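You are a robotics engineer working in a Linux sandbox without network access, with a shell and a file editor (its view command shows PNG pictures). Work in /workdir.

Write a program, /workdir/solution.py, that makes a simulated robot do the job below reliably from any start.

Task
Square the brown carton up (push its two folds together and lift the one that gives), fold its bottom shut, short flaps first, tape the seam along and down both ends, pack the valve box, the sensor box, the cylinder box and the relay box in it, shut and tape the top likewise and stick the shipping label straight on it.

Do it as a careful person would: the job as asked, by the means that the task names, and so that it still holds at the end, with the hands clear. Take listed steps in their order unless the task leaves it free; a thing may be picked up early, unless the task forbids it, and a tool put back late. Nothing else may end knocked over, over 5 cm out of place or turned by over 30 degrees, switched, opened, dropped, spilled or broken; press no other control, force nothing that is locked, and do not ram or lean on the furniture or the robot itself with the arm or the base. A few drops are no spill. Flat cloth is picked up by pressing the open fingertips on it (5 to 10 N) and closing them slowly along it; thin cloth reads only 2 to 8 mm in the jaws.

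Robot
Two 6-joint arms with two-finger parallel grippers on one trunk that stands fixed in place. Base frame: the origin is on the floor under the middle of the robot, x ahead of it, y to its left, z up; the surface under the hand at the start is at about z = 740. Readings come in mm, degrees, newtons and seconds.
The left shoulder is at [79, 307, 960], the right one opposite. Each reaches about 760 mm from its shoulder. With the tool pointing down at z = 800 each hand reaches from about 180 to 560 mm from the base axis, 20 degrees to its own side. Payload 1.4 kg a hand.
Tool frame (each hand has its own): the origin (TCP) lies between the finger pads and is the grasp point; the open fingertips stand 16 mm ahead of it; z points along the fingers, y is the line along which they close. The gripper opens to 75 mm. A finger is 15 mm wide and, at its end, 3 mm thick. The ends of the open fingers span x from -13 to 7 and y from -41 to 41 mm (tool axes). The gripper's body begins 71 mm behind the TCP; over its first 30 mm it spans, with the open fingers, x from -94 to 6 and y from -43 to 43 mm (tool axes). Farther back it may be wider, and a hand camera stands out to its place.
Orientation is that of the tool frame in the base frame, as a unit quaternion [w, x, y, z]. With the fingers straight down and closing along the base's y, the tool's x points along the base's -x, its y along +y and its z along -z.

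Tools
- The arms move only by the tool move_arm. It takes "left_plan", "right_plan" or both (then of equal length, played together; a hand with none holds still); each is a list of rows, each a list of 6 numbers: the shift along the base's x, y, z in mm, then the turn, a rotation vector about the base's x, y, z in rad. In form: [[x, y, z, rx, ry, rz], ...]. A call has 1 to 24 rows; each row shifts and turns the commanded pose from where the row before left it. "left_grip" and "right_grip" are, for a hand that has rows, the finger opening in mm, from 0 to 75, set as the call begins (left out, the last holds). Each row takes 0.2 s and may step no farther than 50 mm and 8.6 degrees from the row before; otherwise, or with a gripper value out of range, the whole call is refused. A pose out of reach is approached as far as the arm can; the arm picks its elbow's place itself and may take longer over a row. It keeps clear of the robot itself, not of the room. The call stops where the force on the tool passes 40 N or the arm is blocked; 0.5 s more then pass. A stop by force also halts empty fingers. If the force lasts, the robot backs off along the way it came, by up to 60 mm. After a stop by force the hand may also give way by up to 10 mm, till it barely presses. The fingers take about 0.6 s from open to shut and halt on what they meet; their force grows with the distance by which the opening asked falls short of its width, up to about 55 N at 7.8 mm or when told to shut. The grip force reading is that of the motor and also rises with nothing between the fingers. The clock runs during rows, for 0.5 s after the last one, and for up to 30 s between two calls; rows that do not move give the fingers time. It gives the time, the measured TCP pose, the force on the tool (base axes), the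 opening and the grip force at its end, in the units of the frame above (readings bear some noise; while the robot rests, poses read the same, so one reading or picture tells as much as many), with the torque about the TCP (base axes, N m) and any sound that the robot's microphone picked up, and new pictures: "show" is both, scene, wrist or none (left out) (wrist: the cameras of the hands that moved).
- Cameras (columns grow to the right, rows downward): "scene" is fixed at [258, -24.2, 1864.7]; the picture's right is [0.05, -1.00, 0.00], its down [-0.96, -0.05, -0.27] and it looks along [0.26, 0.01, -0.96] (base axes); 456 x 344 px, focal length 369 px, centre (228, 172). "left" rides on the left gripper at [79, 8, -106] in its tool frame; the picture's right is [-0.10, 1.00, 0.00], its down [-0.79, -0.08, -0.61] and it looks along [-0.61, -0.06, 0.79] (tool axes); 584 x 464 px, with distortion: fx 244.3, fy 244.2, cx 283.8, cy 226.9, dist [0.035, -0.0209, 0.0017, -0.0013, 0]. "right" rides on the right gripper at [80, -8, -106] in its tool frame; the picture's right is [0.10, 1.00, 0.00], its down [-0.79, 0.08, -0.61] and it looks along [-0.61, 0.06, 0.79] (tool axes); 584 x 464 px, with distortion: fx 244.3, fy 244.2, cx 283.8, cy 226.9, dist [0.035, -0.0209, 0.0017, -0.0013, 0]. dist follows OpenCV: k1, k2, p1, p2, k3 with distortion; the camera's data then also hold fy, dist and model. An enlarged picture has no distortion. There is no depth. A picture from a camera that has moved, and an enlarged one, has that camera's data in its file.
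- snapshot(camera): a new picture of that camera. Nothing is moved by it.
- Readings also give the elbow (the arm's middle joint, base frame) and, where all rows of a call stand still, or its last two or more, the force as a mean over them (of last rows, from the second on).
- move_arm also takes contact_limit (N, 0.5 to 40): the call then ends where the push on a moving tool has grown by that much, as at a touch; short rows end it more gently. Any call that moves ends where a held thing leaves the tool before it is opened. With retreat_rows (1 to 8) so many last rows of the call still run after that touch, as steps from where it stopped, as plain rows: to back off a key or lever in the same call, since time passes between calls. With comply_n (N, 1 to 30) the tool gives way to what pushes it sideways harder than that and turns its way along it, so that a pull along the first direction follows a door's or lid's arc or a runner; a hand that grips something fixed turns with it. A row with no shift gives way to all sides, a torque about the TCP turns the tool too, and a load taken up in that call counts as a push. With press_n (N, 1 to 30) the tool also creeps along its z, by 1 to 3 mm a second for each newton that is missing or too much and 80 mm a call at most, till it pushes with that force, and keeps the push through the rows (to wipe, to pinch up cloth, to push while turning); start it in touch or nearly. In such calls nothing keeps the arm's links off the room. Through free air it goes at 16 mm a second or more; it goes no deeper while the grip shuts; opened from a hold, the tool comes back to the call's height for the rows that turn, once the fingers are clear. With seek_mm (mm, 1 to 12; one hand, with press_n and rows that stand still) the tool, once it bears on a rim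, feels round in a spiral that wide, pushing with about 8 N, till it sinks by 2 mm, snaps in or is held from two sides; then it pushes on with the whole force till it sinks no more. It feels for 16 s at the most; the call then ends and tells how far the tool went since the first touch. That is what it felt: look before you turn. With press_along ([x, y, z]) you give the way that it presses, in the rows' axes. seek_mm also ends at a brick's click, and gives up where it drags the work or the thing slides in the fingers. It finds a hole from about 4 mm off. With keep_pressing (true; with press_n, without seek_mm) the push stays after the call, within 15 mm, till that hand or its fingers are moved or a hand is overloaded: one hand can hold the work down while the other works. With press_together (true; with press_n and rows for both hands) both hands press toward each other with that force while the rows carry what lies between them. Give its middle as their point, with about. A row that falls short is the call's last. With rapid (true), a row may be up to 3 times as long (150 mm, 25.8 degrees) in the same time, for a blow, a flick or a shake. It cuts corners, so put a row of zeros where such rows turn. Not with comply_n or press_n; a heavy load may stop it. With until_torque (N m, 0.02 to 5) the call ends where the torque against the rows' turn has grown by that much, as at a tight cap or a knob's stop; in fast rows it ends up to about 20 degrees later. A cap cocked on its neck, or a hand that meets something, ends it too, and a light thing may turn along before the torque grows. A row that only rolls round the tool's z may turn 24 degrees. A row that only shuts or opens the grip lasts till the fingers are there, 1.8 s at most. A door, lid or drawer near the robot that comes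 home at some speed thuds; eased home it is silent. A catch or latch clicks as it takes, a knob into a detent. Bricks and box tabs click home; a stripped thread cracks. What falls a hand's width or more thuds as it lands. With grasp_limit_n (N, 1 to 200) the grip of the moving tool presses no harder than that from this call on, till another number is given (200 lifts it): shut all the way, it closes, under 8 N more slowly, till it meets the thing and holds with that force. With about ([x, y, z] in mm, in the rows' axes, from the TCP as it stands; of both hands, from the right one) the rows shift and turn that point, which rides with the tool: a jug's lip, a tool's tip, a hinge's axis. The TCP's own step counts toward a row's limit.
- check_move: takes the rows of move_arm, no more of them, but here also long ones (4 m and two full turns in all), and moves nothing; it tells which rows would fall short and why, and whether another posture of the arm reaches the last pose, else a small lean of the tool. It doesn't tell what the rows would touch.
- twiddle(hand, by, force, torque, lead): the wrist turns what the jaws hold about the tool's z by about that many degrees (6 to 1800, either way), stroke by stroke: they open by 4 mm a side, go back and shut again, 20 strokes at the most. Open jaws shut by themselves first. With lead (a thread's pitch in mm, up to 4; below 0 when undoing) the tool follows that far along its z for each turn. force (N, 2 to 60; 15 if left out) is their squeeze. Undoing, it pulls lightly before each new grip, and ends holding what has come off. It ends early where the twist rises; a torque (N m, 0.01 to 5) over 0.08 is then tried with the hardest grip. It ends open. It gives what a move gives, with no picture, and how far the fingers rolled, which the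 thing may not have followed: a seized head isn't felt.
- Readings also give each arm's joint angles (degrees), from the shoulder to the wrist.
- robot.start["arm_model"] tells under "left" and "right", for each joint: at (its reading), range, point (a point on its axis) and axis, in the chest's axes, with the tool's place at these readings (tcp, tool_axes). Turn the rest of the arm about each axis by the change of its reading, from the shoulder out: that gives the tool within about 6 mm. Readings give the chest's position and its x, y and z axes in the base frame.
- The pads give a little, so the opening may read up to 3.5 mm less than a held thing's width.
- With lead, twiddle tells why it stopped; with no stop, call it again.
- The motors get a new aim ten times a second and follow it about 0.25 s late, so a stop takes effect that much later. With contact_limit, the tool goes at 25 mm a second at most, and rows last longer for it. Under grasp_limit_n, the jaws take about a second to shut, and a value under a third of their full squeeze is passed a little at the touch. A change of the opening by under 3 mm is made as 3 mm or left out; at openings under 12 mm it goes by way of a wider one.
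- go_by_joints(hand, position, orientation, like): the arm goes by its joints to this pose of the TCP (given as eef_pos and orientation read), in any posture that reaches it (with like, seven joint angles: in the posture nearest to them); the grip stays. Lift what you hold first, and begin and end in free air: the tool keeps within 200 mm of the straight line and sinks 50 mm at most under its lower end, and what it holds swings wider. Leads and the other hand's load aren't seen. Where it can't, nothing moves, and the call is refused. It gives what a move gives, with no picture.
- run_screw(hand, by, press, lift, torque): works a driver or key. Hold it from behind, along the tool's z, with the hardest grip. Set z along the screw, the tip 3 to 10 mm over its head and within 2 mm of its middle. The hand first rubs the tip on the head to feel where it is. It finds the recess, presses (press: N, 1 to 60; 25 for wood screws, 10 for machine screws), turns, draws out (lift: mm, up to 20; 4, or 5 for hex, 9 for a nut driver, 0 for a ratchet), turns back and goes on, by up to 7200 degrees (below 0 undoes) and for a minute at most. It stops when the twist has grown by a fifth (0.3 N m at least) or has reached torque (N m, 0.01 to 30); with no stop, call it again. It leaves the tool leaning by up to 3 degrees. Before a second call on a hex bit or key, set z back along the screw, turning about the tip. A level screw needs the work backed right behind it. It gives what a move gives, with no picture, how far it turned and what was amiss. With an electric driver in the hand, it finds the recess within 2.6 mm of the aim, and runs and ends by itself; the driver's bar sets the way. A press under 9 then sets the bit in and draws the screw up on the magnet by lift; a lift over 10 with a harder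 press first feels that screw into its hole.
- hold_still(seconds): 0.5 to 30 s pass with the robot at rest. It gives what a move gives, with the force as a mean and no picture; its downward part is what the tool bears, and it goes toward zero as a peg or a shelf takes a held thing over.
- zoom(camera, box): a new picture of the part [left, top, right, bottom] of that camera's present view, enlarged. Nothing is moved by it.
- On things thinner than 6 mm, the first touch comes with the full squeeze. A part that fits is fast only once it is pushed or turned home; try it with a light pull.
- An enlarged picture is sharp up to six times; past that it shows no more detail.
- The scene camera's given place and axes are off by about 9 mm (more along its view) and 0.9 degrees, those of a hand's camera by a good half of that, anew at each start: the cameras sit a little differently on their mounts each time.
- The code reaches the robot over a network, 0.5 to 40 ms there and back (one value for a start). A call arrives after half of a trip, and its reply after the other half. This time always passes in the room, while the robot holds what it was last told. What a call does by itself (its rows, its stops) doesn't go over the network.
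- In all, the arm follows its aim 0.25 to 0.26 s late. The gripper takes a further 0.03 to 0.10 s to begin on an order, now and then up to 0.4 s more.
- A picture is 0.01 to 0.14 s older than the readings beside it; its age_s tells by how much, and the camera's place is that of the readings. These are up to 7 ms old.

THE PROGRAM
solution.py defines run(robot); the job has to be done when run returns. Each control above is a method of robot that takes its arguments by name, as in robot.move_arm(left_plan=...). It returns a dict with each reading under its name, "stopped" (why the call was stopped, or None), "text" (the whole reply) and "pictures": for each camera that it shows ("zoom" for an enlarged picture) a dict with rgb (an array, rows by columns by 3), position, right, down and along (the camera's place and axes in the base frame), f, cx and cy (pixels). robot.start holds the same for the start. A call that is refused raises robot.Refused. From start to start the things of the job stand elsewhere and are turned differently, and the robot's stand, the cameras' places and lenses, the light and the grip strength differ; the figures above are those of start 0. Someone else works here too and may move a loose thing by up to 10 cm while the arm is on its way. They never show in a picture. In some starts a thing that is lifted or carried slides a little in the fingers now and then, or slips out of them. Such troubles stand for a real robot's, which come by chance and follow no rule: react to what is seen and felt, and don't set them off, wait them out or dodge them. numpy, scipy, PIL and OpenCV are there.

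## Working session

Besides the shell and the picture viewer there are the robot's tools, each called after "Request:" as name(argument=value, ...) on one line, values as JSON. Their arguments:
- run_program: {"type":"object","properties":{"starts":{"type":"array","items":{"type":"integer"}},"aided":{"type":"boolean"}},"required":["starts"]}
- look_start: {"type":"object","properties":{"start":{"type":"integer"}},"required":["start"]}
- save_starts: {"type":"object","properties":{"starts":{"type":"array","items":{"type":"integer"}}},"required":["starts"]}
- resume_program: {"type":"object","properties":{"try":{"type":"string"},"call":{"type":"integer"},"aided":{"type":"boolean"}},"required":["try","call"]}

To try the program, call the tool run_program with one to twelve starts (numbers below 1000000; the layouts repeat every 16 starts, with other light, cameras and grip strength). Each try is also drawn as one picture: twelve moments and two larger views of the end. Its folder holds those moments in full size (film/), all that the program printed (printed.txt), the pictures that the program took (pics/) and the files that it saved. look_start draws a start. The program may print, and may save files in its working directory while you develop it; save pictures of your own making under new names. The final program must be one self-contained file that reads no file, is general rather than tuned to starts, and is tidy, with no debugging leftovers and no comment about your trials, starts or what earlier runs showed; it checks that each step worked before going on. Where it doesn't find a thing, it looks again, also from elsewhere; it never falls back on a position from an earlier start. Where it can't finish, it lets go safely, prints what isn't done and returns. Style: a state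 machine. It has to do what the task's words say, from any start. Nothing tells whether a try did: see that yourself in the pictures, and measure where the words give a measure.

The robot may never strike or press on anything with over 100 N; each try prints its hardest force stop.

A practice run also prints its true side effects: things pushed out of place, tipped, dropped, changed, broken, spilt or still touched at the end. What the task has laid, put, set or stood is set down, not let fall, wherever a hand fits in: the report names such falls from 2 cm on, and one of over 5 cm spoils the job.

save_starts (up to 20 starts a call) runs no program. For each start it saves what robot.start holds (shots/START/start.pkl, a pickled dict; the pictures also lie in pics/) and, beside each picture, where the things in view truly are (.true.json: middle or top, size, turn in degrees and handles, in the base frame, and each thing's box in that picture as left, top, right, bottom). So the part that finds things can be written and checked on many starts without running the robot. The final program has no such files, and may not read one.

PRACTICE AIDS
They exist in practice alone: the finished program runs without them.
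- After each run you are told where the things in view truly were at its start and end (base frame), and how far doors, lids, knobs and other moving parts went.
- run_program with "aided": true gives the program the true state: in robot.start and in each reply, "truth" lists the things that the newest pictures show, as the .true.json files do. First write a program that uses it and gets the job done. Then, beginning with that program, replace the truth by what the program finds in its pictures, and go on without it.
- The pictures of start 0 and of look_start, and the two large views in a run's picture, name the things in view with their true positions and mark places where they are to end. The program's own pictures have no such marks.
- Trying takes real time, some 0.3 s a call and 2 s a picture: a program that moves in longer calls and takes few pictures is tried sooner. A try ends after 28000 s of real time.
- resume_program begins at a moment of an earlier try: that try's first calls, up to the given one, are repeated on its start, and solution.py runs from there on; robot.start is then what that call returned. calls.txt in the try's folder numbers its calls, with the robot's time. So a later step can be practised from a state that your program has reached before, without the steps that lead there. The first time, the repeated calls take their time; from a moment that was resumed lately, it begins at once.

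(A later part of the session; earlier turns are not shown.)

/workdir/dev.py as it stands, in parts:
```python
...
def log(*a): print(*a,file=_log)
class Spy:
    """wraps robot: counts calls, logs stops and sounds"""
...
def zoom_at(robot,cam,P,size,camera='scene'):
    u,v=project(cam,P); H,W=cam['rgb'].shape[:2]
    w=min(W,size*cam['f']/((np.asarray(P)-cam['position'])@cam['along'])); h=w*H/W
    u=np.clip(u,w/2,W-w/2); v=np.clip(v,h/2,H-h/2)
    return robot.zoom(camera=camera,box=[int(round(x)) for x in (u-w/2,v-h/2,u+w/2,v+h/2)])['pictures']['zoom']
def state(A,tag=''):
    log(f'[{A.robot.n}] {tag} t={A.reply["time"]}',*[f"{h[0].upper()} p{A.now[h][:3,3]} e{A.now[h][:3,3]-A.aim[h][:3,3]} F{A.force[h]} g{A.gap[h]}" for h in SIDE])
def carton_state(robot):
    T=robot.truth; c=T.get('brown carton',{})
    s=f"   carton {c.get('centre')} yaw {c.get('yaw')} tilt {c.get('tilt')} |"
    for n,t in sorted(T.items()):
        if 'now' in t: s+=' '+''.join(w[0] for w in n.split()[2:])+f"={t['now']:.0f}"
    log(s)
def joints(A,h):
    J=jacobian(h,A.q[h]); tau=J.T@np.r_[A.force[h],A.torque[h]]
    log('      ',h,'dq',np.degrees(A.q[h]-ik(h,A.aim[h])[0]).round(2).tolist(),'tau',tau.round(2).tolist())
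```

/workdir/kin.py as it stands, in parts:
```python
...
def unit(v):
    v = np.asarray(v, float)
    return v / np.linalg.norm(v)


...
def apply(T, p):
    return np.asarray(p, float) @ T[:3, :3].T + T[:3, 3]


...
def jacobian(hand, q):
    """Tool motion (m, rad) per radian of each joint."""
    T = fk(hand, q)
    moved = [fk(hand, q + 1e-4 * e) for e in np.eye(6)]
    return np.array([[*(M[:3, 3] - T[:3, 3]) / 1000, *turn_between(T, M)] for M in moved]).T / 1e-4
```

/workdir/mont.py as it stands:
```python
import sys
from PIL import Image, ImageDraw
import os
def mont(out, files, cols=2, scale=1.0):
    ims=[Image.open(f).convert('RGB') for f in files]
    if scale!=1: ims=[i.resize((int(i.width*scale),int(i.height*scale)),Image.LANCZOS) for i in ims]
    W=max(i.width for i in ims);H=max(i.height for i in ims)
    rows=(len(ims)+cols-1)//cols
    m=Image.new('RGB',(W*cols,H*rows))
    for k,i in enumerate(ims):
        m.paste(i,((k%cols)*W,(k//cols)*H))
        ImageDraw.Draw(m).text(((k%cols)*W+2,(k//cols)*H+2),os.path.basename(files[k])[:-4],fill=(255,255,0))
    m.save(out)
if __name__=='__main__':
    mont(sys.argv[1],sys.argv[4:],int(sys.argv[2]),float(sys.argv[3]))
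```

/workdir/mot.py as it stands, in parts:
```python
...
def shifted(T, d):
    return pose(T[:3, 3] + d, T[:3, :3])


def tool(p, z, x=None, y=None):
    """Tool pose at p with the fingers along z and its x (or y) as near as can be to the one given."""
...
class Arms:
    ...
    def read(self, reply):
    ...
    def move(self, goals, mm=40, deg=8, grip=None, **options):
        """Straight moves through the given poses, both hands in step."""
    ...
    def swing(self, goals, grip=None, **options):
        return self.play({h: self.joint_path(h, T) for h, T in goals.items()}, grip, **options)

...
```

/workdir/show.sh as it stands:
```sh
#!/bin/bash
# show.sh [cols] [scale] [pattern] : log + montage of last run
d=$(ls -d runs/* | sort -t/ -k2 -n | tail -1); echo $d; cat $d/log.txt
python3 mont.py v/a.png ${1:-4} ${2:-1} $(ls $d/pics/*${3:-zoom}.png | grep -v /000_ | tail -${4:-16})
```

View /workdir/v/a.png

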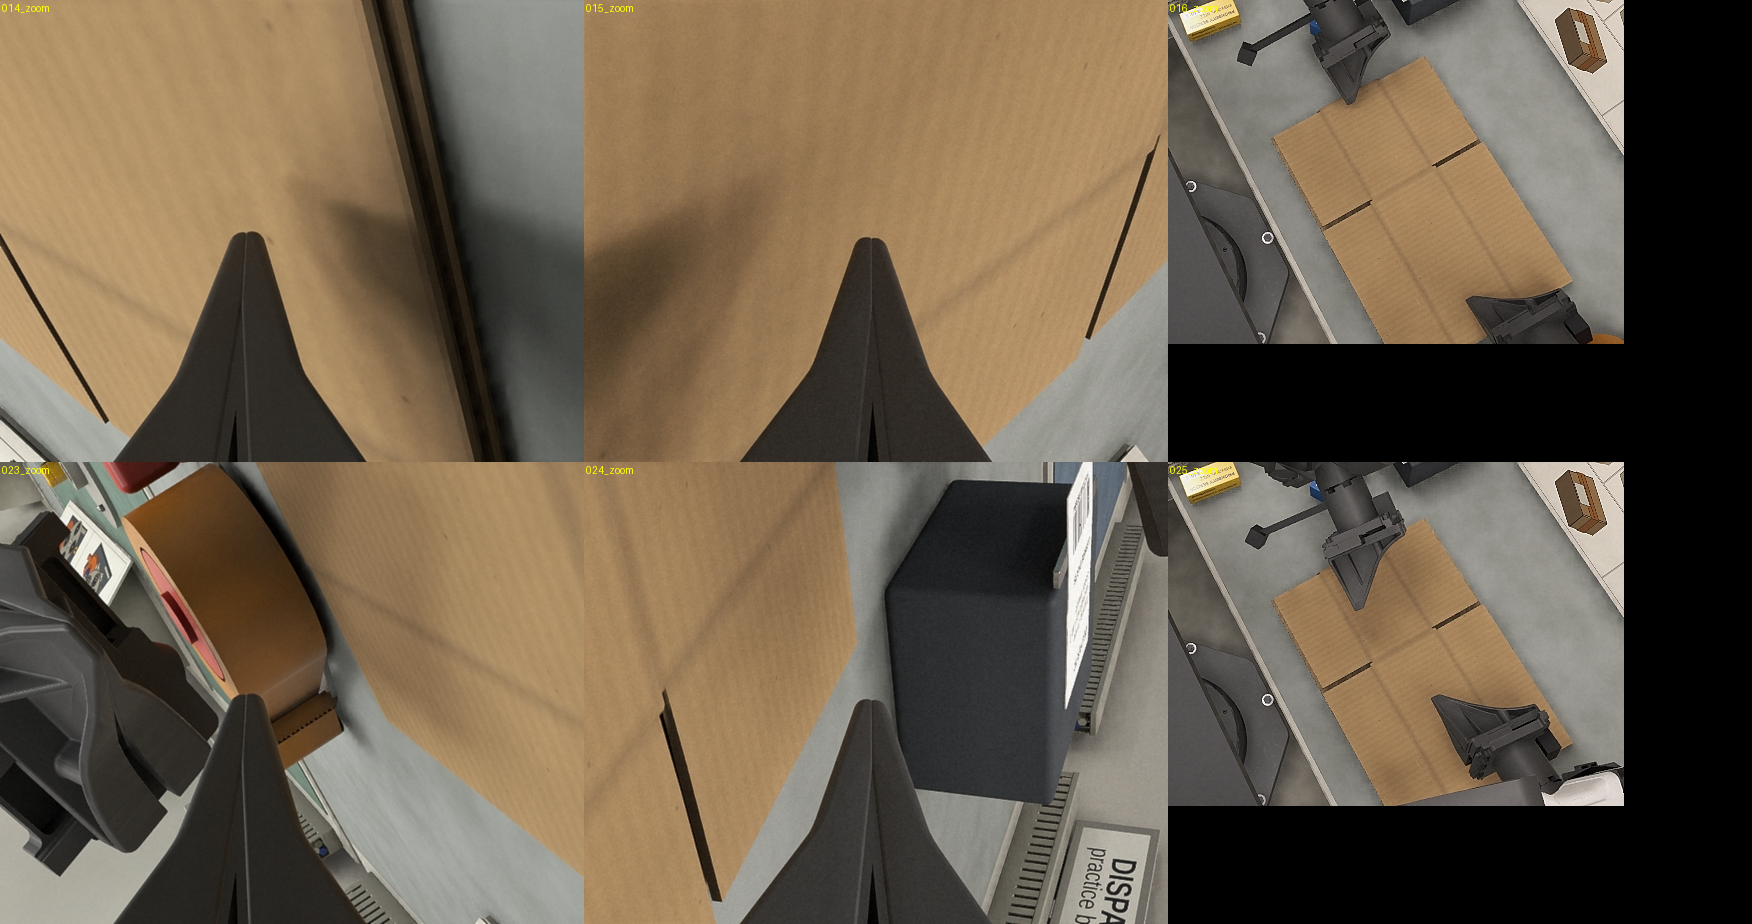

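```bash
cd /workdir; python3 -c "
import pkgutil; print([m.name for m in pkgutil.iter_modules() if 'site-packages' in str(m.module_finder)])"; which gcc g++ cc
cat >> dev.py <<'E'
K=vec(80,80,80,10,10,10)
def loaded(h,T,F,at=vec(0,0,16)):
    q=ik(h,T)[0]; W=np.r_[F,np.cross(T[:3,:3]@at/1000,F)]
    return fk(h,q+jacobian(h,q).T@W/K)
def tip(p,z,**k):
    return tool(p-16*unit(z),z,**k)
def tipnow(A,h): return apply(A.now[h],vec(0,0,16))
E
cat > solution.py <<'E'
import sys; sys.path.insert(0,'/workdir')
from dev import *
def run(robot):
    robot=Spy(robot); A=Arms(robot); cam=robot.start['pictures']['scene']
    def see(tag=''):
        zoom_at(robot,cam,vec(420,-160,800),600); state(A,tag); carton_state(robot)
    L=lambda p: tip(p,vec(0.3,-.5,-1),y=vec(0,1,0))
    R=lambda p: tip(p,vec(0.2,.3,-1),y=vec(0,1,0))
    A.swing({'left':L(vec(420,20,830)),'right':R(vec(420,-385,830))},grip={'left':0,'right':0})
    A.move({'left':L(vec(420,20,760)),'right':R(vec(420,-385,760))})
    A.move({'left':L(vec(420,20,732)),'right':R(vec(420,-385,732))},mm=5); state(A)
    zl=tipnow(A,'left')[2]; zr=tipnow(A,'right')[2]; log(zl,zr)
    pl=vec(420,20,zl-4); pr=vec(420,-385,zr+4)
    A.move({'left':L(pl),'right':R(pr)},mm=5); state(A)
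    for k in range(3):
        A.move({'right':shifted(A.aim['right'],vec(0,8,pr[2]-tipnow(A,'right')[2]))},mm=5); log(tipnow(A,'right'))
    for k in range(3):
        A.move({'right':shifted(A.aim['right'],vec(0,6,0))},mm=5); log(tipnow(A,'right'),A.force['right'])
    pl=tipnow(A,'left'); pr=tipnow(A,'right')
    for f in (5,10,15,20,25,30,35):
        A.move({'left':loaded('left',L(pl),vec(0,-f,-5)),'right':loaded('right',R(pr),vec(0,f,0))},mm=8,deg=3)
        state(A,f); carton_state(robot); joints(A,'left'); joints(A,'right')
        if f in(10,35) or robot.truth['brown carton left wall']['now']>5:
            for h in SIDE: robot.zoom(camera=h,box=[220,150,350,253])
            see()
            if robot.truth['brown carton left wall']['now']>5: break
E
```

```text
['OpenGL', 'PIL', 'absl', 'etils', 'fsspec', 'glfw', 'importlib_resources', 'mujoco', 'numpy', 'scipy', 'typing_extensions', 'zipp']which: no gcc in (/usr/local/sbin:/usr/local/bin:/usr/sbin:/usr/bin:/sbin:/bin)
which: no g++ in (/usr/local/sbin:/usr/local/bin:/usr/sbin:/usr/bin:/sbin:/bin)
which: no cc in (/usr/local/sbin:/usr/local/bin:/usr/sbin:/usr/bin:/sbin:/bin)
```

Request:
run_program(starts=[5], aided=true)

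```text
start 5: the program ran to its end; ended at 20 s after 23 calls; force stops 0; side effects: pk carton is still touched; pk carton right is still touched; pk carton left is still touched; picture: runs/008_start5/film.png
truly, at the start (base frame, mm): brown carton middle [420.0, -105.0, 742.0], turned -90.0 degrees; valve box middle [462.0, 112.0, 758.0], turned 30.0 degrees; brown carton inside top [375.0, -105.0, 818.0], turned -90.0 degrees; sensor box middle [295.0, 196.0, 754.0], turned 174.0 degrees; cylinder box middle [303.0, 260.0, 756.0], turned 0.0 degrees; relay box middle [389.0, 335.0, 757.0], turned -121.0 degrees; shipping label middle [565.0, 110.0, 815.0], turned -90.0 degrees; brown carton left bottom flap middle [335.0, -70.0, 748.0], turned to 0.0 degrees (shut 90.0, open 0.0); brown carton front bottom flap middle [331.0, -105.0, 742.0], turned to 0.0 degrees (shut 90.0, open 0.0); brown carton left wall middle [420.0, -70.0, 748.0], turned to 2.0 degrees (shut 90.0, open 0.0); brown carton back bottom flap middle [331.0, -255.0, 751.0], turned to 0.0 degrees (shut 90.0, open 0.0); brown carton left top flap middle [505.0, -70.0, 748.0], turned to 0.0 degrees (shut 90.0, open 0.0); brown carton front top flap middle [509.0, -105.0, 742.0], turned to 0.0 degrees (shut 90.0, open 0.0); brown carton back wall middle [420.0, -255.0, 751.0], turned to 178.0 degrees (shut 90.0, open 0.0); label feeder middle [596.0, 110.0, 777.0], turned -90.0 degrees; brown carton back top flap middle [509.0, -255.0, 751.0], turned to 0.0 degrees (shut 90.0, open 0.0)
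truly, at the end (base frame, mm): brown carton middle [420.0, -90.0, 742.0], turned -89.0 degrees; valve box middle [462.0, 112.0, 758.0], turned 30.0 degrees; brown carton inside top [375.0, -91.0, 819.0], turned -89.0 degrees; sensor box middle [295.0, 196.0, 754.0], turned 174.0 degrees; cylinder box middle [303.0, 260.0, 756.0], turned 0.0 degrees; relay box middle [389.0, 335.0, 757.0], turned -121.0 degrees; shipping label middle [565.0, 110.0, 815.0], turned -90.0 degrees; brown carton left wall middle [419.0, -55.0, 748.0], turned to 2.0 degrees (shut 90.0, open 0.0); brown carton right wall middle [422.0, -275.0, 744.0], turned to 2.0 degrees (shut 90.0, open 0.0); brown carton left top flap middle [504.0, -54.0, 748.0], turned to 0.0 degrees (shut 90.0, open 0.0); brown carton left bottom flap middle [334.0, -56.0, 748.0], turned to 0.0 degrees (shut 90.0, open 0.0); brown carton right bottom flap middle [337.0, -276.0, 744.0], turned to -0.0 degrees (shut 90.0, open 0.0); brown carton back wall middle [422.0, -240.0, 751.0], turned to 178.0 degrees (shut 90.0, open 0.0); brown carton back bottom flap middle [333.0, -241.0, 751.0], turned to 0.0 degrees (shut 90.0, open 0.0); brown carton front top flap middle [509.0, -89.0, 742.0], turned to 0.0 degrees (shut 90.0, open 0.0); brown carton front bottom flap middle [331.0, -91.0, 742.0], turned to 0.0 degrees (shut 90.0, open 0.0)
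truly, parts that move: brown carton left bottom flap turns from 90 (shut) to 0 (open) degrees: 0 at the start, 0 to 0 on the way, 0 at the end; brown carton front bottom flap turns from 90 (shut) to 0 (open) degrees: 0 at the start, 0 to 0 on the way, 0 at the end; brown carton left wall turns from 90 (shut) to 0 (open) degrees: 2 at the start, 2 to 2.3 on the way, 2 at the end; brown carton back bottom flap turns from 90 (shut) to 0 (open) degrees: 0 at the start, 0 to 0 on the way, 0 at the end; brown carton left top flap turns from 90 (shut) to 0 (open) degrees: 0 at the start, 0 to 0 on the way, 0 at the end; brown carton front top flap turns from 90 (shut) to 0 (open) degrees: 0 at the start, 0 to 0 on the way, 0 at the end; brown carton back wall turns from 90 (shut) to 0 (open) degrees: 178 at the start, 177.7 to 178 on the way, 178 at the end; brown carton back top flap turns from 90 (shut) to 0 (open) degrees: 0 at the start, 0 to 0 on the way, 0 at the end
```

```bash
cd /workdir; ./show.sh 3 .8 zoom 6
```

```text
runs/008_start5
[3]  t=4.8 L p[420.1  27.6 756.3] e[ 4.2  0.7 10.5] F[-0.8  0.9  5.6] g0.0 R p[ 420.3 -391.6  756.3] e[ 3.3 -2.1  9.2] F[-1.9  0.3  5. ] g0.0
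742.484419109989 741.2191836587614
[4]  t=5.9 L p[419.9  27.4 756.8] e[4.  0.5 4.5] F[-0.8  1.1  3.9] g0.0 R p[ 419.8 -391.4  757.6] e[ 2.8 -1.9 -2.7] F[ 2.3 -0.4 -1.9] g0.0
[ 421.1 -381.   742.4]
[ 418.4 -370.8  744.5]
[ 418.4 -364.2  746.9]
[ 417.9 -358.   746.5] [ 5.  -3.6 -1.1]
[ 416.8 -351.2  745.9] [ 3.1 -2.5 -2.6]
[ 419.3 -350.4  746.7] [ 3.2 -3.5 -1.3]
[11] 5 t=12.5 L p[419.1  26.3 756.8] e[10.4 11.1  5.8] F[-3.5  6.3  4.4] g0.0 R p[ 416.1 -353.2  761.6] e[  6.9 -23.3  -3. ] F[ 1.6 -5.7  1.6] g0.0
   carton [419.0, -89.0, 742.0] yaw -89.0 tilt 0 | bbf=0 btf=0 bw=178 fbf=0 ftf=0 lbf=0 ltf=0 lw=2
       left dq [-0.89, -1.54, 0.69, 0.02, 2.89, -0.37] tau [-1.34, -0.75, 1.24, 0.93, 0.31, -0.2]
       right dq [-1.02, -0.26, -0.29, -2.06, 5.01, -0.67] tau [-1.95, -1.06, -1.43, -0.62, 0.86, -0.21]
[12] 10 t=13.9 L p[419.   24.9 757.5] e[ 8.5 35.6 -8.6] F[-6.  11.3  3.4] g0.0 R p[ 415.4 -351.2  762.2] e[ 13.9 -45.4  -7.1] F[ 2.2 -9.7  0.1] g0.0
   carton [420.0, -89.0, 742.0] yaw -89.0 tilt 0 | bbf=0 btf=0 bw=178 fbf=0 ftf=0 lbf=0 ltf=0 lw=2
       left dq [-2.2, -1.06, 0.91, 3.82, 6.25, -1.5] tau [-2.46, 0.66, 3.38, 2.09, 0.67, -0.36]
       right dq [-2.21, -0.46, -0.69, -3.7, 9.62, -1.88] tau [-3.37, -0.93, -1.88, -1.08, 1.66, -0.4]
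[15]  t=13.9 L p[419.   24.9 757.5] e[ 8.5 35.6 -8.6] F[-6.  11.3  3.4] g0.0 R p[ 415.4 -351.2  762.2] e[ 13.9 -45.4  -7.1] F[ 2.2 -9.7  0.1] g0.0
   carton [420.0, -89.0, 742.0] yaw -89.0 tilt 0 | bbf=0 btf=0 bw=178 fbf=0 ftf=0 lbf=0 ltf=0 lw=2 rw=2
[16] 15 t=15.2 L p[418.7  23.4 758. ] e[  8.7  58.8 -24.8] F[-6.4 15.1  4.9] g0.0 R p[ 414.6 -349.6  761.8] e[ 21.3 -66.9 -13.9] F[ -0.1 -12.7  -0.3] g0.0
   carton [420.0, -89.0, 742.0] yaw -89.0 tilt 0 | bbf=0 btf=0 bw=178 fbf=0 ftf=0 lbf=0 ltf=0 lw=2 rw=2
       left dq [-3.4, -0.68, 1.63, 6.92, 9.91, -2.64] tau [-3.76, 0.48, 3.9, 2.48, 1.15, -0.49]
       right dq [-3.39, -0.67, -0.99, -5.54, 14.23, -2.99] tau [-4.6, -0.62, -1.33, -0.85, 2.27, -0.51]
[17] 20 t=16.6 L p[418.6  22.1 758.8] e[ 11.3  81.  -42. ] F[-3.4 19.8  4.4] g0.0 R p[ 415.2 -347.9  762.1] e[ 30.2 -87.  -21.7] F[  1.7 -17.9  -1.6] g0.0
   carton [420.0, -89.0, 742.0] yaw -89.0 tilt 0 | bbf=0 btf=0 bw=178 fbf=0 ftf=0 lbf=0 ltf=0 lw=2 rw=2
       left dq [-4.61, -0.4, 2.35, 10.12, 13.58, -3.68] tau [-6.21, 0.71, 4.0, 2.54, 2.09, -0.77]
       right dq [-4.58, -0.87, -1.49, -7.38, 18.85, -4.1] tau [-6.37, -0.75, -2.31, -1.57, 3.18, -0.75]
[18] 25 t=17.9 L p[418.4  20.5 759.8] e[ 16.  101.3 -60. ] F[ 1.1 23.   5.7] g0.0 R p[ 414.7 -346.4  762.2] e[  38.  -106.1  -31.2] F[ -2.2 -21.3  -0.1] g0.0
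   carton [420.0, -89.0, 742.0] yaw -89.0 tilt 0 | bbf=0 btf=0 bw=178 fbf=0 ftf=0 lbf=0 ltf=0 lw=2 rw=2
       left dq [-5.81, -0.02, 3.07, 13.12, 17.34, -4.71] tau [-8.61, -0.1, 2.97, 2.14, 2.9, -0.87]
       right dq [-5.77, -0.97, -1.89, -9.21, 23.46, -5.21] tau [-7.8, -0.83, -1.53, -0.99, 3.84, -0.87]
[19] 30 t=19.2 L p[418.6  18.9 760.6] e[ 23.3 119.8 -79.1] F[-0.5 26.3  4.4] g0.0 R p[ 414.9 -344.7  762.8] e[  46.3 -123.5  -41.5] F[  1.4 -26.6  -1.3] g0.0
   carton [420.0, -89.0, 742.0] yaw -89.0 tilt 0 | bbf=0 btf=0 bw=178 fbf=0 ftf=0 lbf=0 ltf=0 lw=2 rw=2
       left dq [-7.02, 0.25, 3.79, 16.32, 21.0, -5.75] tau [-9.39, 0.95, 4.4, 2.8, 3.24, -1.01]
       right dq [-6.85, -1.18, -2.3, -11.15, 28.18, -6.22] tau [-9.49, -1.36, -3.24, -2.14, 4.72, -1.15]
   [20] move_arm: stopped in row 4 (right hand): the arm was blocked (hand on something outside); the commanded pose is now the measured one
[20] 35 t=20.4 L p[418.1  26.8 757.8] e[0. 0. 0.] F[-3.2  1.1  0.3] g0.0 R p[ 419.9 -360.9  759.2] e[0. 0. 0.] F[ 0.  -0.1  1.5] g0.0
   carton [420.0, -89.0, 742.0] yaw -89.0 tilt 0 | bbf=0 btf=0 bw=178 fbf=0 ftf=0 lbf=0 ltf=0 lw=2 rw=2
       left dq [0.03, -0.03, 0.03, -0.05, 0.01, -0.01] tau [0.5, 0.6, 1.3, 0.78, -0.15, -0.06]
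       right dq [-0.06, -0.04, 0.08, 0.01, -0.02, 0.03] tau [-0.04, -0.54, -0.3, -0.01, 0.06, -0.01]
[23]  t=20.4 L p[418.1  26.8 757.8] e[0. 0. 0.] F[-3.2  1.1  0.3] g0.0 R p[ 419.9 -360.9  759.2] e[0. 0. 0.] F[ 0.  -0.1  1.5] g0.0
   carton [420.0, -90.0, 742.0] yaw -89.0 tilt 0 | bbf=0 btf=0 bw=178 fbf=0 ftf=0 lbf=0 ltf=0 lw=2 rw=2
```

View /workdir/v/a.png

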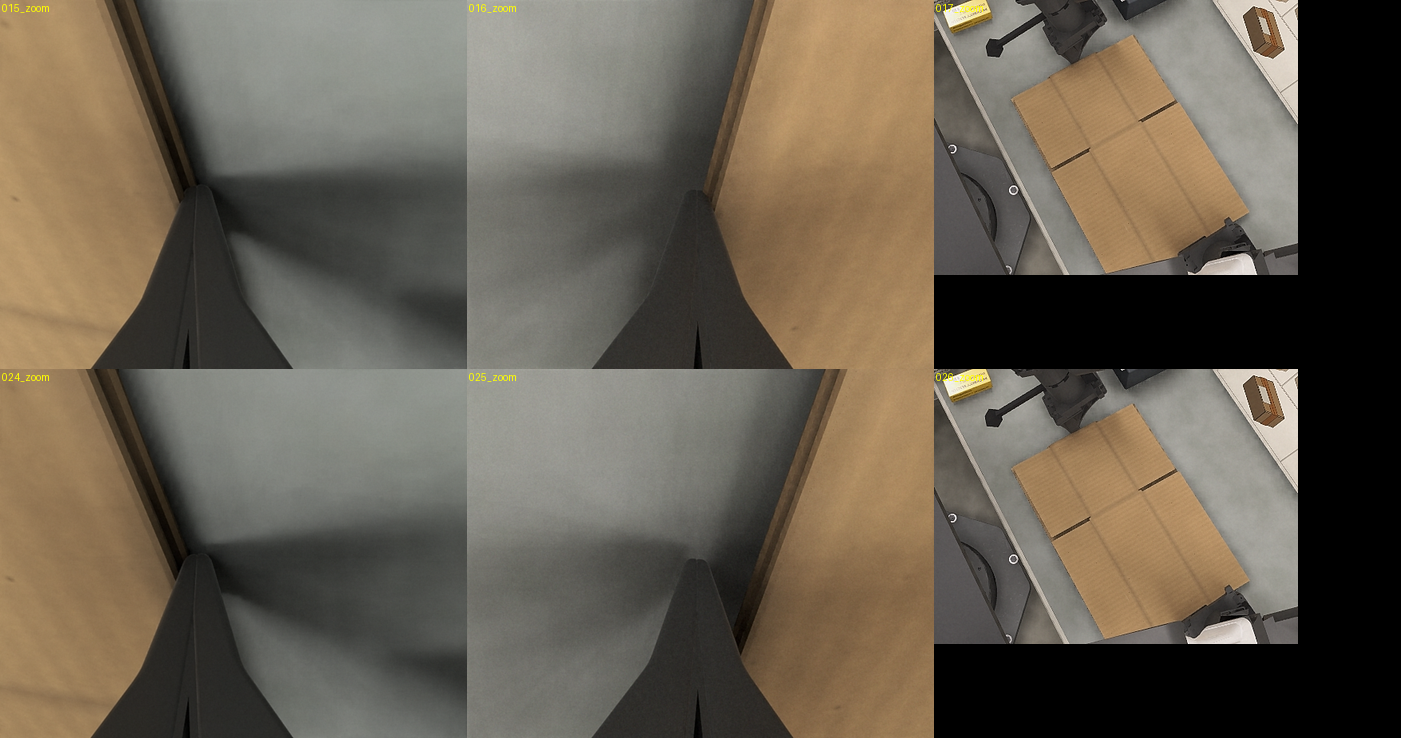

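Request:
run_program(starts=[5], aided=true)

```text
start 5: the program ran to its end; ended at 16 s after 17 calls; force stops 0; side effects: pk carton is still touched; pk carton right is still touched; pk carton back is still touched; pk carton left is still touched; picture: runs/009_start5/film.png
truly, at the start (base frame, mm): brown carton middle [420.0, -105.0, 742.0], turned -90.0 degrees; valve box middle [462.0, 112.0, 758.0], turned 30.0 degrees; brown carton inside top [375.0, -105.0, 818.0], turned -90.0 degrees; sensor box middle [295.0, 196.0, 754.0], turned 174.0 degrees; cylinder box middle [303.0, 260.0, 756.0], turned 0.0 degrees; relay box middle [389.0, 335.0, 757.0], turned -121.0 degrees; shipping label middle [565.0, 110.0, 815.0], turned -90.0 degrees; brown carton left bottom flap middle [335.0, -70.0, 748.0], turned to 0.0 degrees (shut 90.0, open 0.0); brown carton front bottom flap middle [331.0, -105.0, 742.0], turned to 0.0 degrees (shut 90.0, open 0.0); brown carton left wall middle [420.0, -70.0, 748.0], turned to 2.0 degrees (shut 90.0, open 0.0); brown carton back bottom flap middle [331.0, -255.0, 751.0], turned to 0.0 degrees (shut 90.0, open 0.0); brown carton left top flap middle [505.0, -70.0, 748.0], turned to 0.0 degrees (shut 90.0, open 0.0); brown carton front top flap middle [509.0, -105.0, 742.0], turned to 0.0 degrees (shut 90.0, open 0.0); brown carton back wall middle [420.0, -255.0, 751.0], turned to 178.0 degrees (shut 90.0, open 0.0); label feeder middle [596.0, 110.0, 777.0], turned -90.0 degrees; brown carton back top flap middle [509.0, -255.0, 751.0], turned to 0.0 degrees (shut 90.0, open 0.0)
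truly, at the end (base frame, mm): brown carton middle [419.0, -89.0, 742.0], turned -90.0 degrees; valve box middle [462.0, 112.0, 758.0], turned 30.0 degrees; brown carton inside top [374.0, -89.0, 818.0], turned -90.0 degrees; sensor box middle [295.0, 196.0, 754.0], turned 174.0 degrees; cylinder box middle [303.0, 260.0, 756.0], turned 0.0 degrees; relay box middle [389.0, 335.0, 757.0], turned -121.0 degrees; shipping label middle [565.0, 110.0, 815.0], turned -90.0 degrees; brown carton left wall middle [419.0, -54.0, 754.0], turned to 6.2 degrees (shut 90.0, open 0.0); brown carton right wall middle [420.0, -274.0, 750.0], turned to 6.2 degrees (shut 90.0, open 0.0); brown carton left top flap middle [503.0, -53.0, 754.0], turned to 0.0 degrees (shut 90.0, open 0.0); brown carton right bottom flap middle [335.0, -274.0, 750.0], turned to -0.0 degrees (shut 90.0, open 0.0); brown carton back wall middle [420.0, -238.0, 762.0], turned to 173.8 degrees (shut 90.0, open 0.0); brown carton left bottom flap middle [334.0, -54.0, 754.0], turned to 0.0 degrees (shut 90.0, open 0.0); brown carton back bottom flap middle [331.0, -239.0, 762.0], turned to 0.0 degrees (shut 90.0, open 0.0); brown carton front top flap middle [508.0, -89.0, 742.0], turned to 0.0 degrees (shut 90.0, open 0.0); brown carton back top flap middle [509.0, -238.0, 762.0], turned to 0.0 degrees (shut 90.0, open 0.0)
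truly, parts that move: brown carton left bottom flap turns from 90 (shut) to 0 (open) degrees: 0 at the start, 0 to 0 on the way, 0 at the end; brown carton front bottom flap turns from 90 (shut) to 0 (open) degrees: 0 at the start, 0 to 0 on the way, 0 at the end; brown carton left wall turns from 90 (shut) to 0 (open) degrees: 2 at the start, 2 to 6.2 on the way, 6.2 at the end; brown carton back bottom flap turns from 90 (shut) to 0 (open) degrees: 0 at the start, 0 to 0 on the way, 0 at the end; brown carton left top flap turns from 90 (shut) to 0 (open) degrees: 0 at the start, 0 to 0 on the way, 0 at the end; brown carton front top flap turns from 90 (shut) to 0 (open) degrees: 0 at the start, 0 to 0 on the way, 0 at the end; brown carton back wall turns from 90 (shut) to 0 (open) degrees: 178 at the start, 173.8 to 178 on the way, 173.8 at the end; brown carton back top flap turns from 90 (shut) to 0 (open) degrees: 0 at the start, 0 to 0 on the way, 0 at the end
```

```bash
cd /workdir; ./show.sh 3 .8 zoom 6
```

```text
runs/009_start5
[3]  t=4.8 L p[421.1  27.  756.6] e[ 5.2  0.1 10.8] F[1.1 0.3 4.6] g0.0 R p[ 420.3 -391.8  756.4] e[ 3.3 -2.3  9.3] F[-1.7  0.2  4.9] g0.0
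742.7881549953781 741.3089130497776
[4]  t=5.9 L p[420.9  26.9 756.9] e[ 5.  -0.   4.3] F[0.5 1.  2.8] g0.0 R p[ 418.8 -391.2  757.7] e[ 1.8 -1.7 -2.7] F[ 1.5 -0.7 -1.5] g0.0
[ 420.5 -380.5  742.6]
[ 417.7 -370.2  744.7]
[ 417.4 -363.9  746.1]
[ 417.3 -358.1  745.9] [ 3.9 -1.8 -0.7]
[ 417.2 -351.5  746.7] [ 4.2 -2.5 -2.7]
[ 419.5 -350.6  746. ] [ 3.8 -2.9 -1.4]
[11] 10 t=13.1 L p[419.9  24.4 757.2] e[ 8.5 35.5 -8.9] F[-3.7  9.9  6. ] g0.0 R p[ 414.9 -351.7  761.4] e[ 13.2 -45.8  -7.2] F[ 0.2 -8.7  0.8] g0.0
   carton [419.0, -89.0, 742.0] yaw -89.0 tilt 0 | bbf=0 btf=0 bw=178 fbf=0 ftf=0 lbf=0 ltf=0 lw=2
[12] 10 t=14.1 L p[419.9  24.4 757.3] e[ 8.5 35.5 -8.8] F[-3.6 10.1  5.7] g0.0 R p[ 414.9 -351.9  762. ] e[ 13.  -46.  -14.6] F[ 0.7 -9.  -2.4] g0.0
   carton [419.0, -89.0, 742.0] yaw -89.0 tilt 0 | bbf=0 btf=0 bw=178 fbf=0 ftf=0 lbf=0 ltf=0 lw=2
[13] 10 t=15.0 L p[419.9  24.4 757.3] e[ 8.5 35.5 -8.8] F[-4.1 11.   5.5] g0.0 R p[ 414.  -351.6  768.9] e[ 11.9 -45.6 -15.8] F[ 1.  -8.7 -3.4] g0.0
   carton [419.0, -89.0, 744.0] yaw -90.0 tilt 1 | bbf=0 btf=0 bw=178 fbf=0 ftf=0 lbf=0 ltf=0 lw=2
[14] 15 t=16.3 L p[419.7  22.9 758.6] e[  8.8  58.8 -24.2] F[ 1.7 12.9  4.5] g0.0 R p[ 413.5 -349.2  772.9] e[ 19.3 -66.2 -18.3] F[  1.4 -13.4  -2.2] g0.0
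   carton [419.0, -89.0, 742.0] yaw -90.0 tilt 0 | bbf=0 btf=0 bw=174 fbf=0 ftf=0 lbf=0 ltf=0 lw=6
[17]  t=16.3 L p[419.7  22.9 758.6] e[  8.8  58.8 -24.2] F[ 1.7 12.9  4.5] g0.0 R p[ 413.5 -349.2  772.9] e[ 19.3 -66.2 -18.3] F[  1.4 -13.4  -2.2] g0.0
   carton [419.0, -89.0, 742.0] yaw -90.0 tilt 0 | bbf=0 btf=0 bw=174 fbf=0 ftf=0 lbf=0 ltf=0 lw=6 rw=6
```

```bash
cd /workdir; python3 - <<'E'
s=open('solution.py').read()
s=s[:s.index("    for f,dz in")]+'''
    A.move({'left':loaded('left',L(pl),vec(0,-20,-5)),'right':loaded('right',R(pr+vec(0,0,18)),vec(0,20,0))},mm=12,deg=4); carton_state(robot)
    H=vec(420,pr[1]+153,zr+3)
    def RR(a,r=152):
        a=np.radians(a); return tip(H+r*vec(0,-np.cos(a),np.sin(a)),rx(a*.6)@vec(0.2,.3,-1),y=vec(0,1,1))
    for a,f in ((10,12),(15,8),(25,5),(40,4),(60,3),(80,2),(90,2)):
        d=unit(vec(0,np.cos(np.radians(a*.6)),-np.sin(np.radians(a*.6))))
        A.move({'left':loaded('left',L(pl),vec(0,-f,-4)),'right':loaded('right',RR(a),f*d)},mm=10,deg=3)
        state(A,a); carton_state(robot)
    see()
    for a in (90,100,110,120,135):
        A.move({'right':[RR(b,150) for b in np.linspace(min(90,a),a,4)]},mm=10); state(A,a); carton_state(robot)
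        A.move({'right':shifted(RR(a-45,150),vec(0,-15,0))},mm=10); carton_state(robot)
        A.read(robot.hold_still(seconds=3)); carton_state(robot)
    see()
'''
open('solution.py','w').write(s)
E
```

```text
(no output)
```

Request:
run_program(starts=[5], aided=true)

```text
start 5: the program ran to its end; ended at 72 s after 35 calls; force stops 0; side effects: none; picture: runs/010_start5/film.png
truly, at the start (base frame, mm): brown carton middle [420.0, -105.0, 742.0], turned -90.0 degrees; valve box middle [462.0, 112.0, 758.0], turned 30.0 degrees; brown carton inside top [375.0, -105.0, 818.0], turned -90.0 degrees; sensor box middle [295.0, 196.0, 754.0], turned 174.0 degrees; cylinder box middle [303.0, 260.0, 756.0], turned 0.0 degrees; relay box middle [389.0, 335.0, 757.0], turned -121.0 degrees; shipping label middle [565.0, 110.0, 815.0], turned -90.0 degrees; brown carton left bottom flap middle [335.0, -70.0, 748.0], turned to 0.0 degrees (shut 90.0, open 0.0); brown carton front bottom flap middle [331.0, -105.0, 742.0], turned to 0.0 degrees (shut 90.0, open 0.0); brown carton left wall middle [420.0, -70.0, 748.0], turned to 2.0 degrees (shut 90.0, open 0.0); brown carton back bottom flap middle [331.0, -255.0, 751.0], turned to 0.0 degrees (shut 90.0, open 0.0); brown carton left top flap middle [505.0, -70.0, 748.0], turned to 0.0 degrees (shut 90.0, open 0.0); brown carton front top flap middle [509.0, -105.0, 742.0], turned to 0.0 degrees (shut 90.0, open 0.0); brown carton back wall middle [420.0, -255.0, 751.0], turned to 178.0 degrees (shut 90.0, open 0.0); label feeder middle [596.0, 110.0, 777.0], turned -90.0 degrees; brown carton back top flap middle [509.0, -255.0, 751.0], turned to 0.0 degrees (shut 90.0, open 0.0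)
truly, at the end (base frame, mm): brown carton middle [421.0, -89.0, 742.0], turned -89.0 degrees; valve box middle [462.0, 112.0, 758.0], turned 30.0 degrees; brown carton inside top [377.0, -90.0, 818.0], turned -89.0 degrees; sensor box middle [295.0, 196.0, 754.0], turned 174.0 degrees; cylinder box middle [303.0, 260.0, 756.0], turned 0.0 degrees; relay box middle [389.0, 335.0, 757.0], turned -121.0 degrees; shipping label middle [565.0, 110.0, 815.0], turned -90.0 degrees; brown carton left wall middle [421.0, -44.0, 782.0], turned to 29.4 degrees (shut 90.0, open 0.0); brown carton back wall middle [424.0, -220.0, 819.0], turned to 150.6 degrees (shut 90.0, open 0.0); brown carton left top flap middle [505.0, -42.0, 781.0], turned to 1.4 degrees (shut 90.0, open 0.0); brown carton left bottom flap middle [336.0, -45.0, 782.0], turned to 0.0 degrees (shut 90.0, open 0.0); brown carton back bottom flap middle [335.0, -221.0, 819.0], turned to 0.1 degrees (shut 90.0, open 0.0); brown carton back top flap middle [513.0, -218.0, 819.0], turned to 0.0 degrees (shut 90.0, open 0.0); brown carton right wall middle [425.0, -266.0, 779.0], turned to 29.4 degrees (shut 90.0, open 0.0); brown carton front top flap middle [510.0, -87.0, 742.0], turned to 0.1 degrees (shut 90.0, open 0.0); brown carton front bottom flap middle [333.0, -91.0, 742.0], turned to 0.0 degrees (shut 90.0, open 0.0)
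truly, parts that move: brown carton left bottom flap turns from 90 (shut) to 0 (open) degrees: 0 at the start, 0 to 0 on the way, 0 at the end; brown carton front bottom flap turns from 90 (shut) to 0 (open) degrees: 0 at the start, 0 to 0 on the way, 0 at the end; brown carton left wall turns from 90 (shut) to 0 (open) degrees: 2 at the start, 2 to 89.6 on the way, 29.4 at the end; brown carton back bottom flap turns from 90 (shut) to 0 (open) degrees: 0 at the start, 0 to 0.1 on the way, 0.1 at the end; brown carton left top flap turns from 90 (shut) to 0 (open) degrees: 0 at the start, 0 to 1.8 on the way, 1.4 at the end; brown carton front top flap turns from 90 (shut) to 0 (open) degrees: 0 at the start, 0 to 0.1 on the way, 0.1 at the end; brown carton back wall turns from 90 (shut) to 0 (open) degrees: 178 at the start, 90.4 to 178 on the way, 150.6 at the end; brown carton back top flap turns from 90 (shut) to 0 (open) degrees: 0 at the start, 0 to 0 on the way, 0 at the end
```

```bash
cd /workdir; ./show.sh 3 1 zoom 6 | tail -n +10
```

```text
[ 419.5 -350.6  746. ] [ 3.8 -2.9 -1.4]
   carton [419.0, -89.0, 742.0] yaw -90.0 tilt 0 | bbf=0 btf=0 bw=173 fbf=0 ftf=0 lbf=0 ltf=0 lw=7
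[12] 10 t=15.2 L p[420.1  24.2 758. ] e[  6.1  48.1 -19.1] F[-3.5 12.1  3.3] g0.0 R p[ 410.2 -350.6  783. ] e[ 12.6 -52.5 -13.3] F[-5.6 -7.   1.3] g0.0
   carton [418.0, -89.0, 742.0] yaw -90.0 tilt 0 | bbf=0 btf=0 bw=170 fbf=0 ftf=0 lbf=0 ltf=0 lw=10
[13] 15 t=16.4 L p[420.2  25.  757.8] e[ 6.5 28.7 -6.3] F[ 1.7  5.1 -0.3] g0.0 R p[ 409.3 -351.6  791.3] e[  5.  -36.4 -12.6] F[-4.7 -5.5 -0.8] g0.0
   carton [417.0, -89.0, 744.0] yaw -90.0 tilt 1 | bbf=0 btf=0 bw=170 fbf=0 ftf=0 lbf=0 ltf=0 lw=10
[14] 25 t=17.5 L p[420.4  26.  757.3] e[ 7.8 14.1  2.3] F[-1.2  4.1  3.1] g0.0 R p[ 413.7 -351.2  811.4] e[  4.2 -27.8 -13.2] F[-1.9 -5.  -1.5] g0.0
   carton [419.0, -89.0, 751.0] yaw -90.0 tilt 5 | bbf=0 btf=0 bw=170 fbf=0 ftf=0 lbf=0 ltf=0 lw=10
[15] 40 t=18.8 L p[420.6  27.2 757.1] e[ 8.5 10.1  5. ] F[-0.4  4.5  3.3] g0.0 R p[ 419.1 -346.2  835.6] e[  7.1 -34.2 -18.6] F[-0.3 -8.4 -1.6] g0.0
   carton [421.0, -88.0, 758.0] yaw -89.0 tilt 9 | bbf=0 btf=0 bw=170 fbf=0 ftf=0 lbf=0 ltf=0 lw=10
[16] 60 t=20.6 L p[420.5  28.2 756.8] e[9.1 5.8 7.5] F[-0.5  2.9  4.4] g0.0 R p[ 418.8 -292.6  878. ] e[  4.8 -11.6  -4.5] F[ 4.  -5.4  0.7] g0.0
   carton [421.0, -90.0, 742.0] yaw -88.0 tilt 0 | bbf=0 btf=0 bw=122 fbf=0 ftf=0 lbf=0 ltf=0 lw=58
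[17] 80 t=22.2 L p[420.5  28.6 756.6] e[ 9.8  0.9 10. ] F[-1.5  2.5  3.3] g0.0 R p[ 417.3 -241.   896.5] e[ 2.1 -4.2  0.5] F[ 1.  -0.8  1.8] g0.0
   carton [422.0, -90.0, 743.0] yaw -88.0 tilt 1 | bbf=0 btf=0 bw=99 fbf=0 ftf=0 lbf=0 ltf=0 lw=81
[18] 90 t=23.3 L p[420.7  28.7 756.9] e[10.   1.  10.3] F[-1.3  2.   2.5] g0.0 R p[ 417.  -219.1  897. ] e[ 1.7 -7.5  1.7] F[ 1.1 -4.4  1.5] g0.0
   carton [422.0, -90.0, 743.0] yaw -89.0 tilt 1 | bbf=0 btf=0 bw=90 fbf=0 ftf=0 lbf=0 ltf=2 lw=90
[19]  t=23.3 L p[420.7  28.7 756.9] e[10.   1.  10.3] F[-1.3  2.   2.5] g0.0 R p[ 417.  -219.1  897. ] e[ 1.7 -7.5  1.7] F[ 1.1 -4.4  1.5] g0.0
   carton [422.0, -90.0, 743.0] yaw -89.0 tilt 1 | bbf=0 btf=0 bw=90 fbf=0 ftf=0 lbf=0 ltf=2 lw=90 rbf=-0 rtf=-0 rw=90
[20] 90 t=24.6 L p[420.8  28.7 756.8] e[10.1  1.  10.2] F[-2.3  3.2  3.5] g0.0 R p[ 417.2 -219.1  897.2] e[ 0.2 -6.7 -2.3] F[ 1.5 -5.2  0.1] g0.0
   carton [422.0, -90.0, 743.0] yaw -88.0 tilt 1 | bbf=0 btf=0 bw=90 fbf=0 ftf=0 lbf=0 ltf=2 lw=90 rbf=-0 rtf=-0 rw=90
   carton [421.0, -89.0, 742.0] yaw -89.0 tilt 0 | bbf=0 btf=0 bw=145 fbf=0 ftf=0 lbf=0 ltf=1 lw=35 rbf=-0 rtf=-0 rw=35
   carton [421.0, -89.0, 742.0] yaw -89.0 tilt 0 | bbf=0 btf=0 bw=145 fbf=0 ftf=0 lbf=0 ltf=1 lw=35 rbf=-0 rtf=-0 rw=35
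[23] 100 t=35.0 L p[420.8  28.7 756.8] e[10.1  1.  10.2] F[-1.2  2.   4.2] g0.0 R p[ 417.1 -189.   890.2] e[ 0.1 -2.2 -5.4] F[-0.7  1.4  0.3] g0.0
   carton [421.0, -89.0, 742.0] yaw -89.0 tilt 0 | bbf=0 btf=0 bw=145 fbf=0 ftf=0 lbf=0 ltf=1 lw=35 rbf=-0 rtf=-0 rw=35
   carton [421.0, -89.0, 742.0] yaw -89.0 tilt 0 | bbf=0 btf=0 bw=145 fbf=0 ftf=0 lbf=0 ltf=1 lw=35 rbf=-0 rtf=-0 rw=35
   carton [421.0, -89.0, 742.0] yaw -89.0 tilt 0 | bbf=0 btf=0 bw=145 fbf=0 ftf=0 lbf=0 ltf=1 lw=35 rbf=-0 rtf=-0 rw=35
[26] 110 t=45.5 L p[420.8  28.7 756.9] e[10.1  1.  10.3] F[0.5 0.8 3.4] g0.0 R p[ 421.8 -164.2  890. ] e[ 4.8 -2.4  2.7] F[ 1.3 -2.1  1.8] g0.0
   carton [421.0, -89.0, 742.0] yaw -89.0 tilt 0 | bbf=0 btf=0 bw=145 fbf=0 ftf=0 lbf=0 ltf=1 lw=35 rbf=-0 rtf=-0 rw=35
   carton [421.0, -89.0, 742.0] yaw -89.0 tilt 0 | bbf=0 btf=0 bw=145 fbf=0 ftf=0 lbf=0 ltf=1 lw=35 rbf=-0 rtf=-0 rw=35
   carton [421.0, -89.0, 742.0] yaw -89.0 tilt 0 | bbf=0 btf=0 bw=145 fbf=0 ftf=0 lbf=0 ltf=1 lw=35 rbf=-0 rtf=-0 rw=35
[29] 120 t=56.1 L p[420.8  28.6 756.9] e[10.1  0.9 10.3] F[0.4 2.1 4.6] g0.0 R p[ 420.  -140.1  879.7] e[ 3.  -1.8  5.1] F[ 0.3 -0.6  2.1] g0.0
   carton [421.0, -89.0, 742.0] yaw -89.0 tilt 0 | bbf=0 btf=0 bw=145 fbf=0 ftf=0 lbf=0 ltf=1 lw=35 rbf=-0 rtf=-0 rw=35
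   carton [421.0, -89.0, 742.0] yaw -89.0 tilt 0 | bbf=0 btf=0 bw=148 fbf=0 ftf=0 lbf=0 ltf=1 lw=32 rbf=-0 rtf=-0 rw=32
   carton [421.0, -89.0, 742.0] yaw -89.0 tilt 0 | bbf=0 btf=0 bw=148 fbf=0 ftf=0 lbf=0 ltf=1 lw=32 rbf=-0 rtf=-0 rw=32
   [32] move_arm: right hand out of reach, approached as far as the arm can: row 16 (row 16: joint 4 at its end (1 is at the shoulder); short by 8.0 mm and 3.0 degrees)
[32] 135 t=66.4 L p[420.8  28.6 756.9] e[10.1  0.9 10.3] F[0.1 2.4 4.8] g0.0 R p[ 416.9 -133.8  871.2] e[0. 0. 0.] F[-3.6 -0.8  3.4] g0.0
   carton [421.0, -89.0, 742.0] yaw -89.0 tilt 0 | bbf=0 btf=0 bw=149 fbf=0 ftf=0 lbf=0 ltf=1 lw=31 rbf=-0 rtf=-0 rw=31
   carton [421.0, -89.0, 742.0] yaw -89.0 tilt 0 | bbf=0 btf=0 bw=151 fbf=0 ftf=0 lbf=0 ltf=1 lw=29 rbf=-0 rtf=-0 rw=29
   carton [421.0, -89.0, 742.0] yaw -89.0 tilt 0 | bbf=0 btf=0 bw=151 fbf=0 ftf=0 lbf=0 ltf=1 lw=29 rbf=-0 rtf=-0 rw=29
[35]  t=72.4 L p[420.8  28.6 756.9] e[10.1  0.9 10.3] F[0.2 2.1 3.8] g0.0 R p[ 417.7 -224.6  896. ] e[ 0.7  2.8 -3.5] F[-1.3  2.7 -0.3] g0.0
   carton [421.0, -89.0, 742.0] yaw -89.0 tilt 0 | bbf=0 btf=0 bw=151 fbf=0 ftf=0 lbf=0 ltf=1 lw=29 rbf=-0 rtf=-0 rw=29
```

View /workdir/v/a.png

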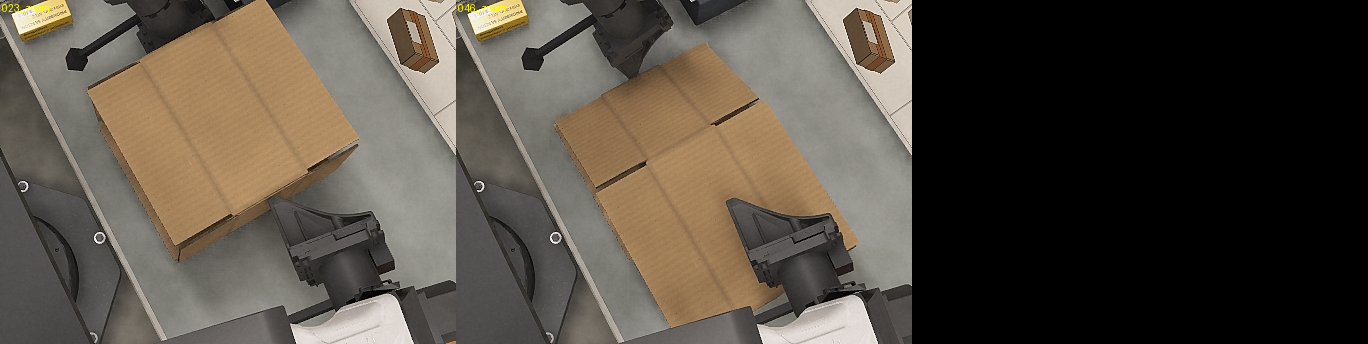

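```bash
cd /workdir; cat >> dev.py <<'E'
import glob
class DevArms(Arms):
    """remembers the commanded poses per call so that a resumed run knows them"""
    def __init__(s,robot):
        s.hist={}
        Arms.__init__(s,robot)
        key=s.key(robot.start)
        if robot.start.get('time',0)>0:
            best=None
            for f in sorted(glob.glob('/workdir/runs/*/aims.pkl'),key=os.path.getmtime)[::-1][:40]:
                for k,a in load_all(f):
                    d=np.abs(np.array(k)-key).sum()
                    if best is None or d<best[0]: best=(d,a,f)
                if best and best[0]<0.01: break
            log('resumed',best[0],best[2]); s.aim=best[1]
        s.out=open('aims.pkl','wb')
    def key(s,r): return np.r_[r['time']*10,r['left_eef_pos'],r['right_eef_pos']]
    def play(s,*a,**k):
        ok=Arms.play(s,*a,**k); s.dump(); return ok
    def dump(s):
        pickle.dump((s.key(s.reply),dict(s.aim)),s.out); s.out.flush()
    def wait(s,t):
        s.read(s.robot.hold_still(seconds=t)); s.dump()
def load_all(f):
    out=[]
    with open(f,'rb') as h:
        while True:
            try: out.append(pickle.load(h))
            except Exception: return out
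E
cat > solution.py <<'E'
import sys; sys.path.insert(0,'/workdir')
from dev import *
def run(robot):
    robot=Spy(robot); A=DevArms(robot); cam=robot.snapshot(camera='scene')['pictures']['scene']
    def see(tag=''):
        zoom_at(robot,cam,vec(400,-120,800),600); state(A,tag); carton_state(robot)
    A.move({'left':shifted(A.aim['left'],vec(0,15,20))},mm=5); see()
    A.wait(10); carton_state(robot)
    A.move({'left':shifted(A.aim['left'],vec(0,30,120))},mm=20)
    L=lambda p: tip(p,vec(0.3,-1,-.6),y=vec(0,0,1))
    A.swing({'left':L(vec(320,50,850))}); see()
    H=vec(375,20,850)
    def arc(a,r=55): a=np.radians(a); return L(H+r*vec(-np.cos(a),-np.sin(a),0))
    A.move({'left':arc(-15)})
    for a in (20,40,60,90):
        A.move({'left':[arc(b) for b in np.linspace(-15,a,6)]},mm=20); state(A,a); carton_state(robot)
        if a==90: see()
        A.move({'left':[arc(b) for b in np.linspace(a,-15,6)]},mm=20); carton_state(robot)
    see()
    A.wait(10); carton_state(robot)
    for k in range(5):
        A.move({'right':shifted(A.aim['right'],vec(0,-15,-4))},mm=5); carton_state(robot)
    see()
E
```

```text
(no output)
```

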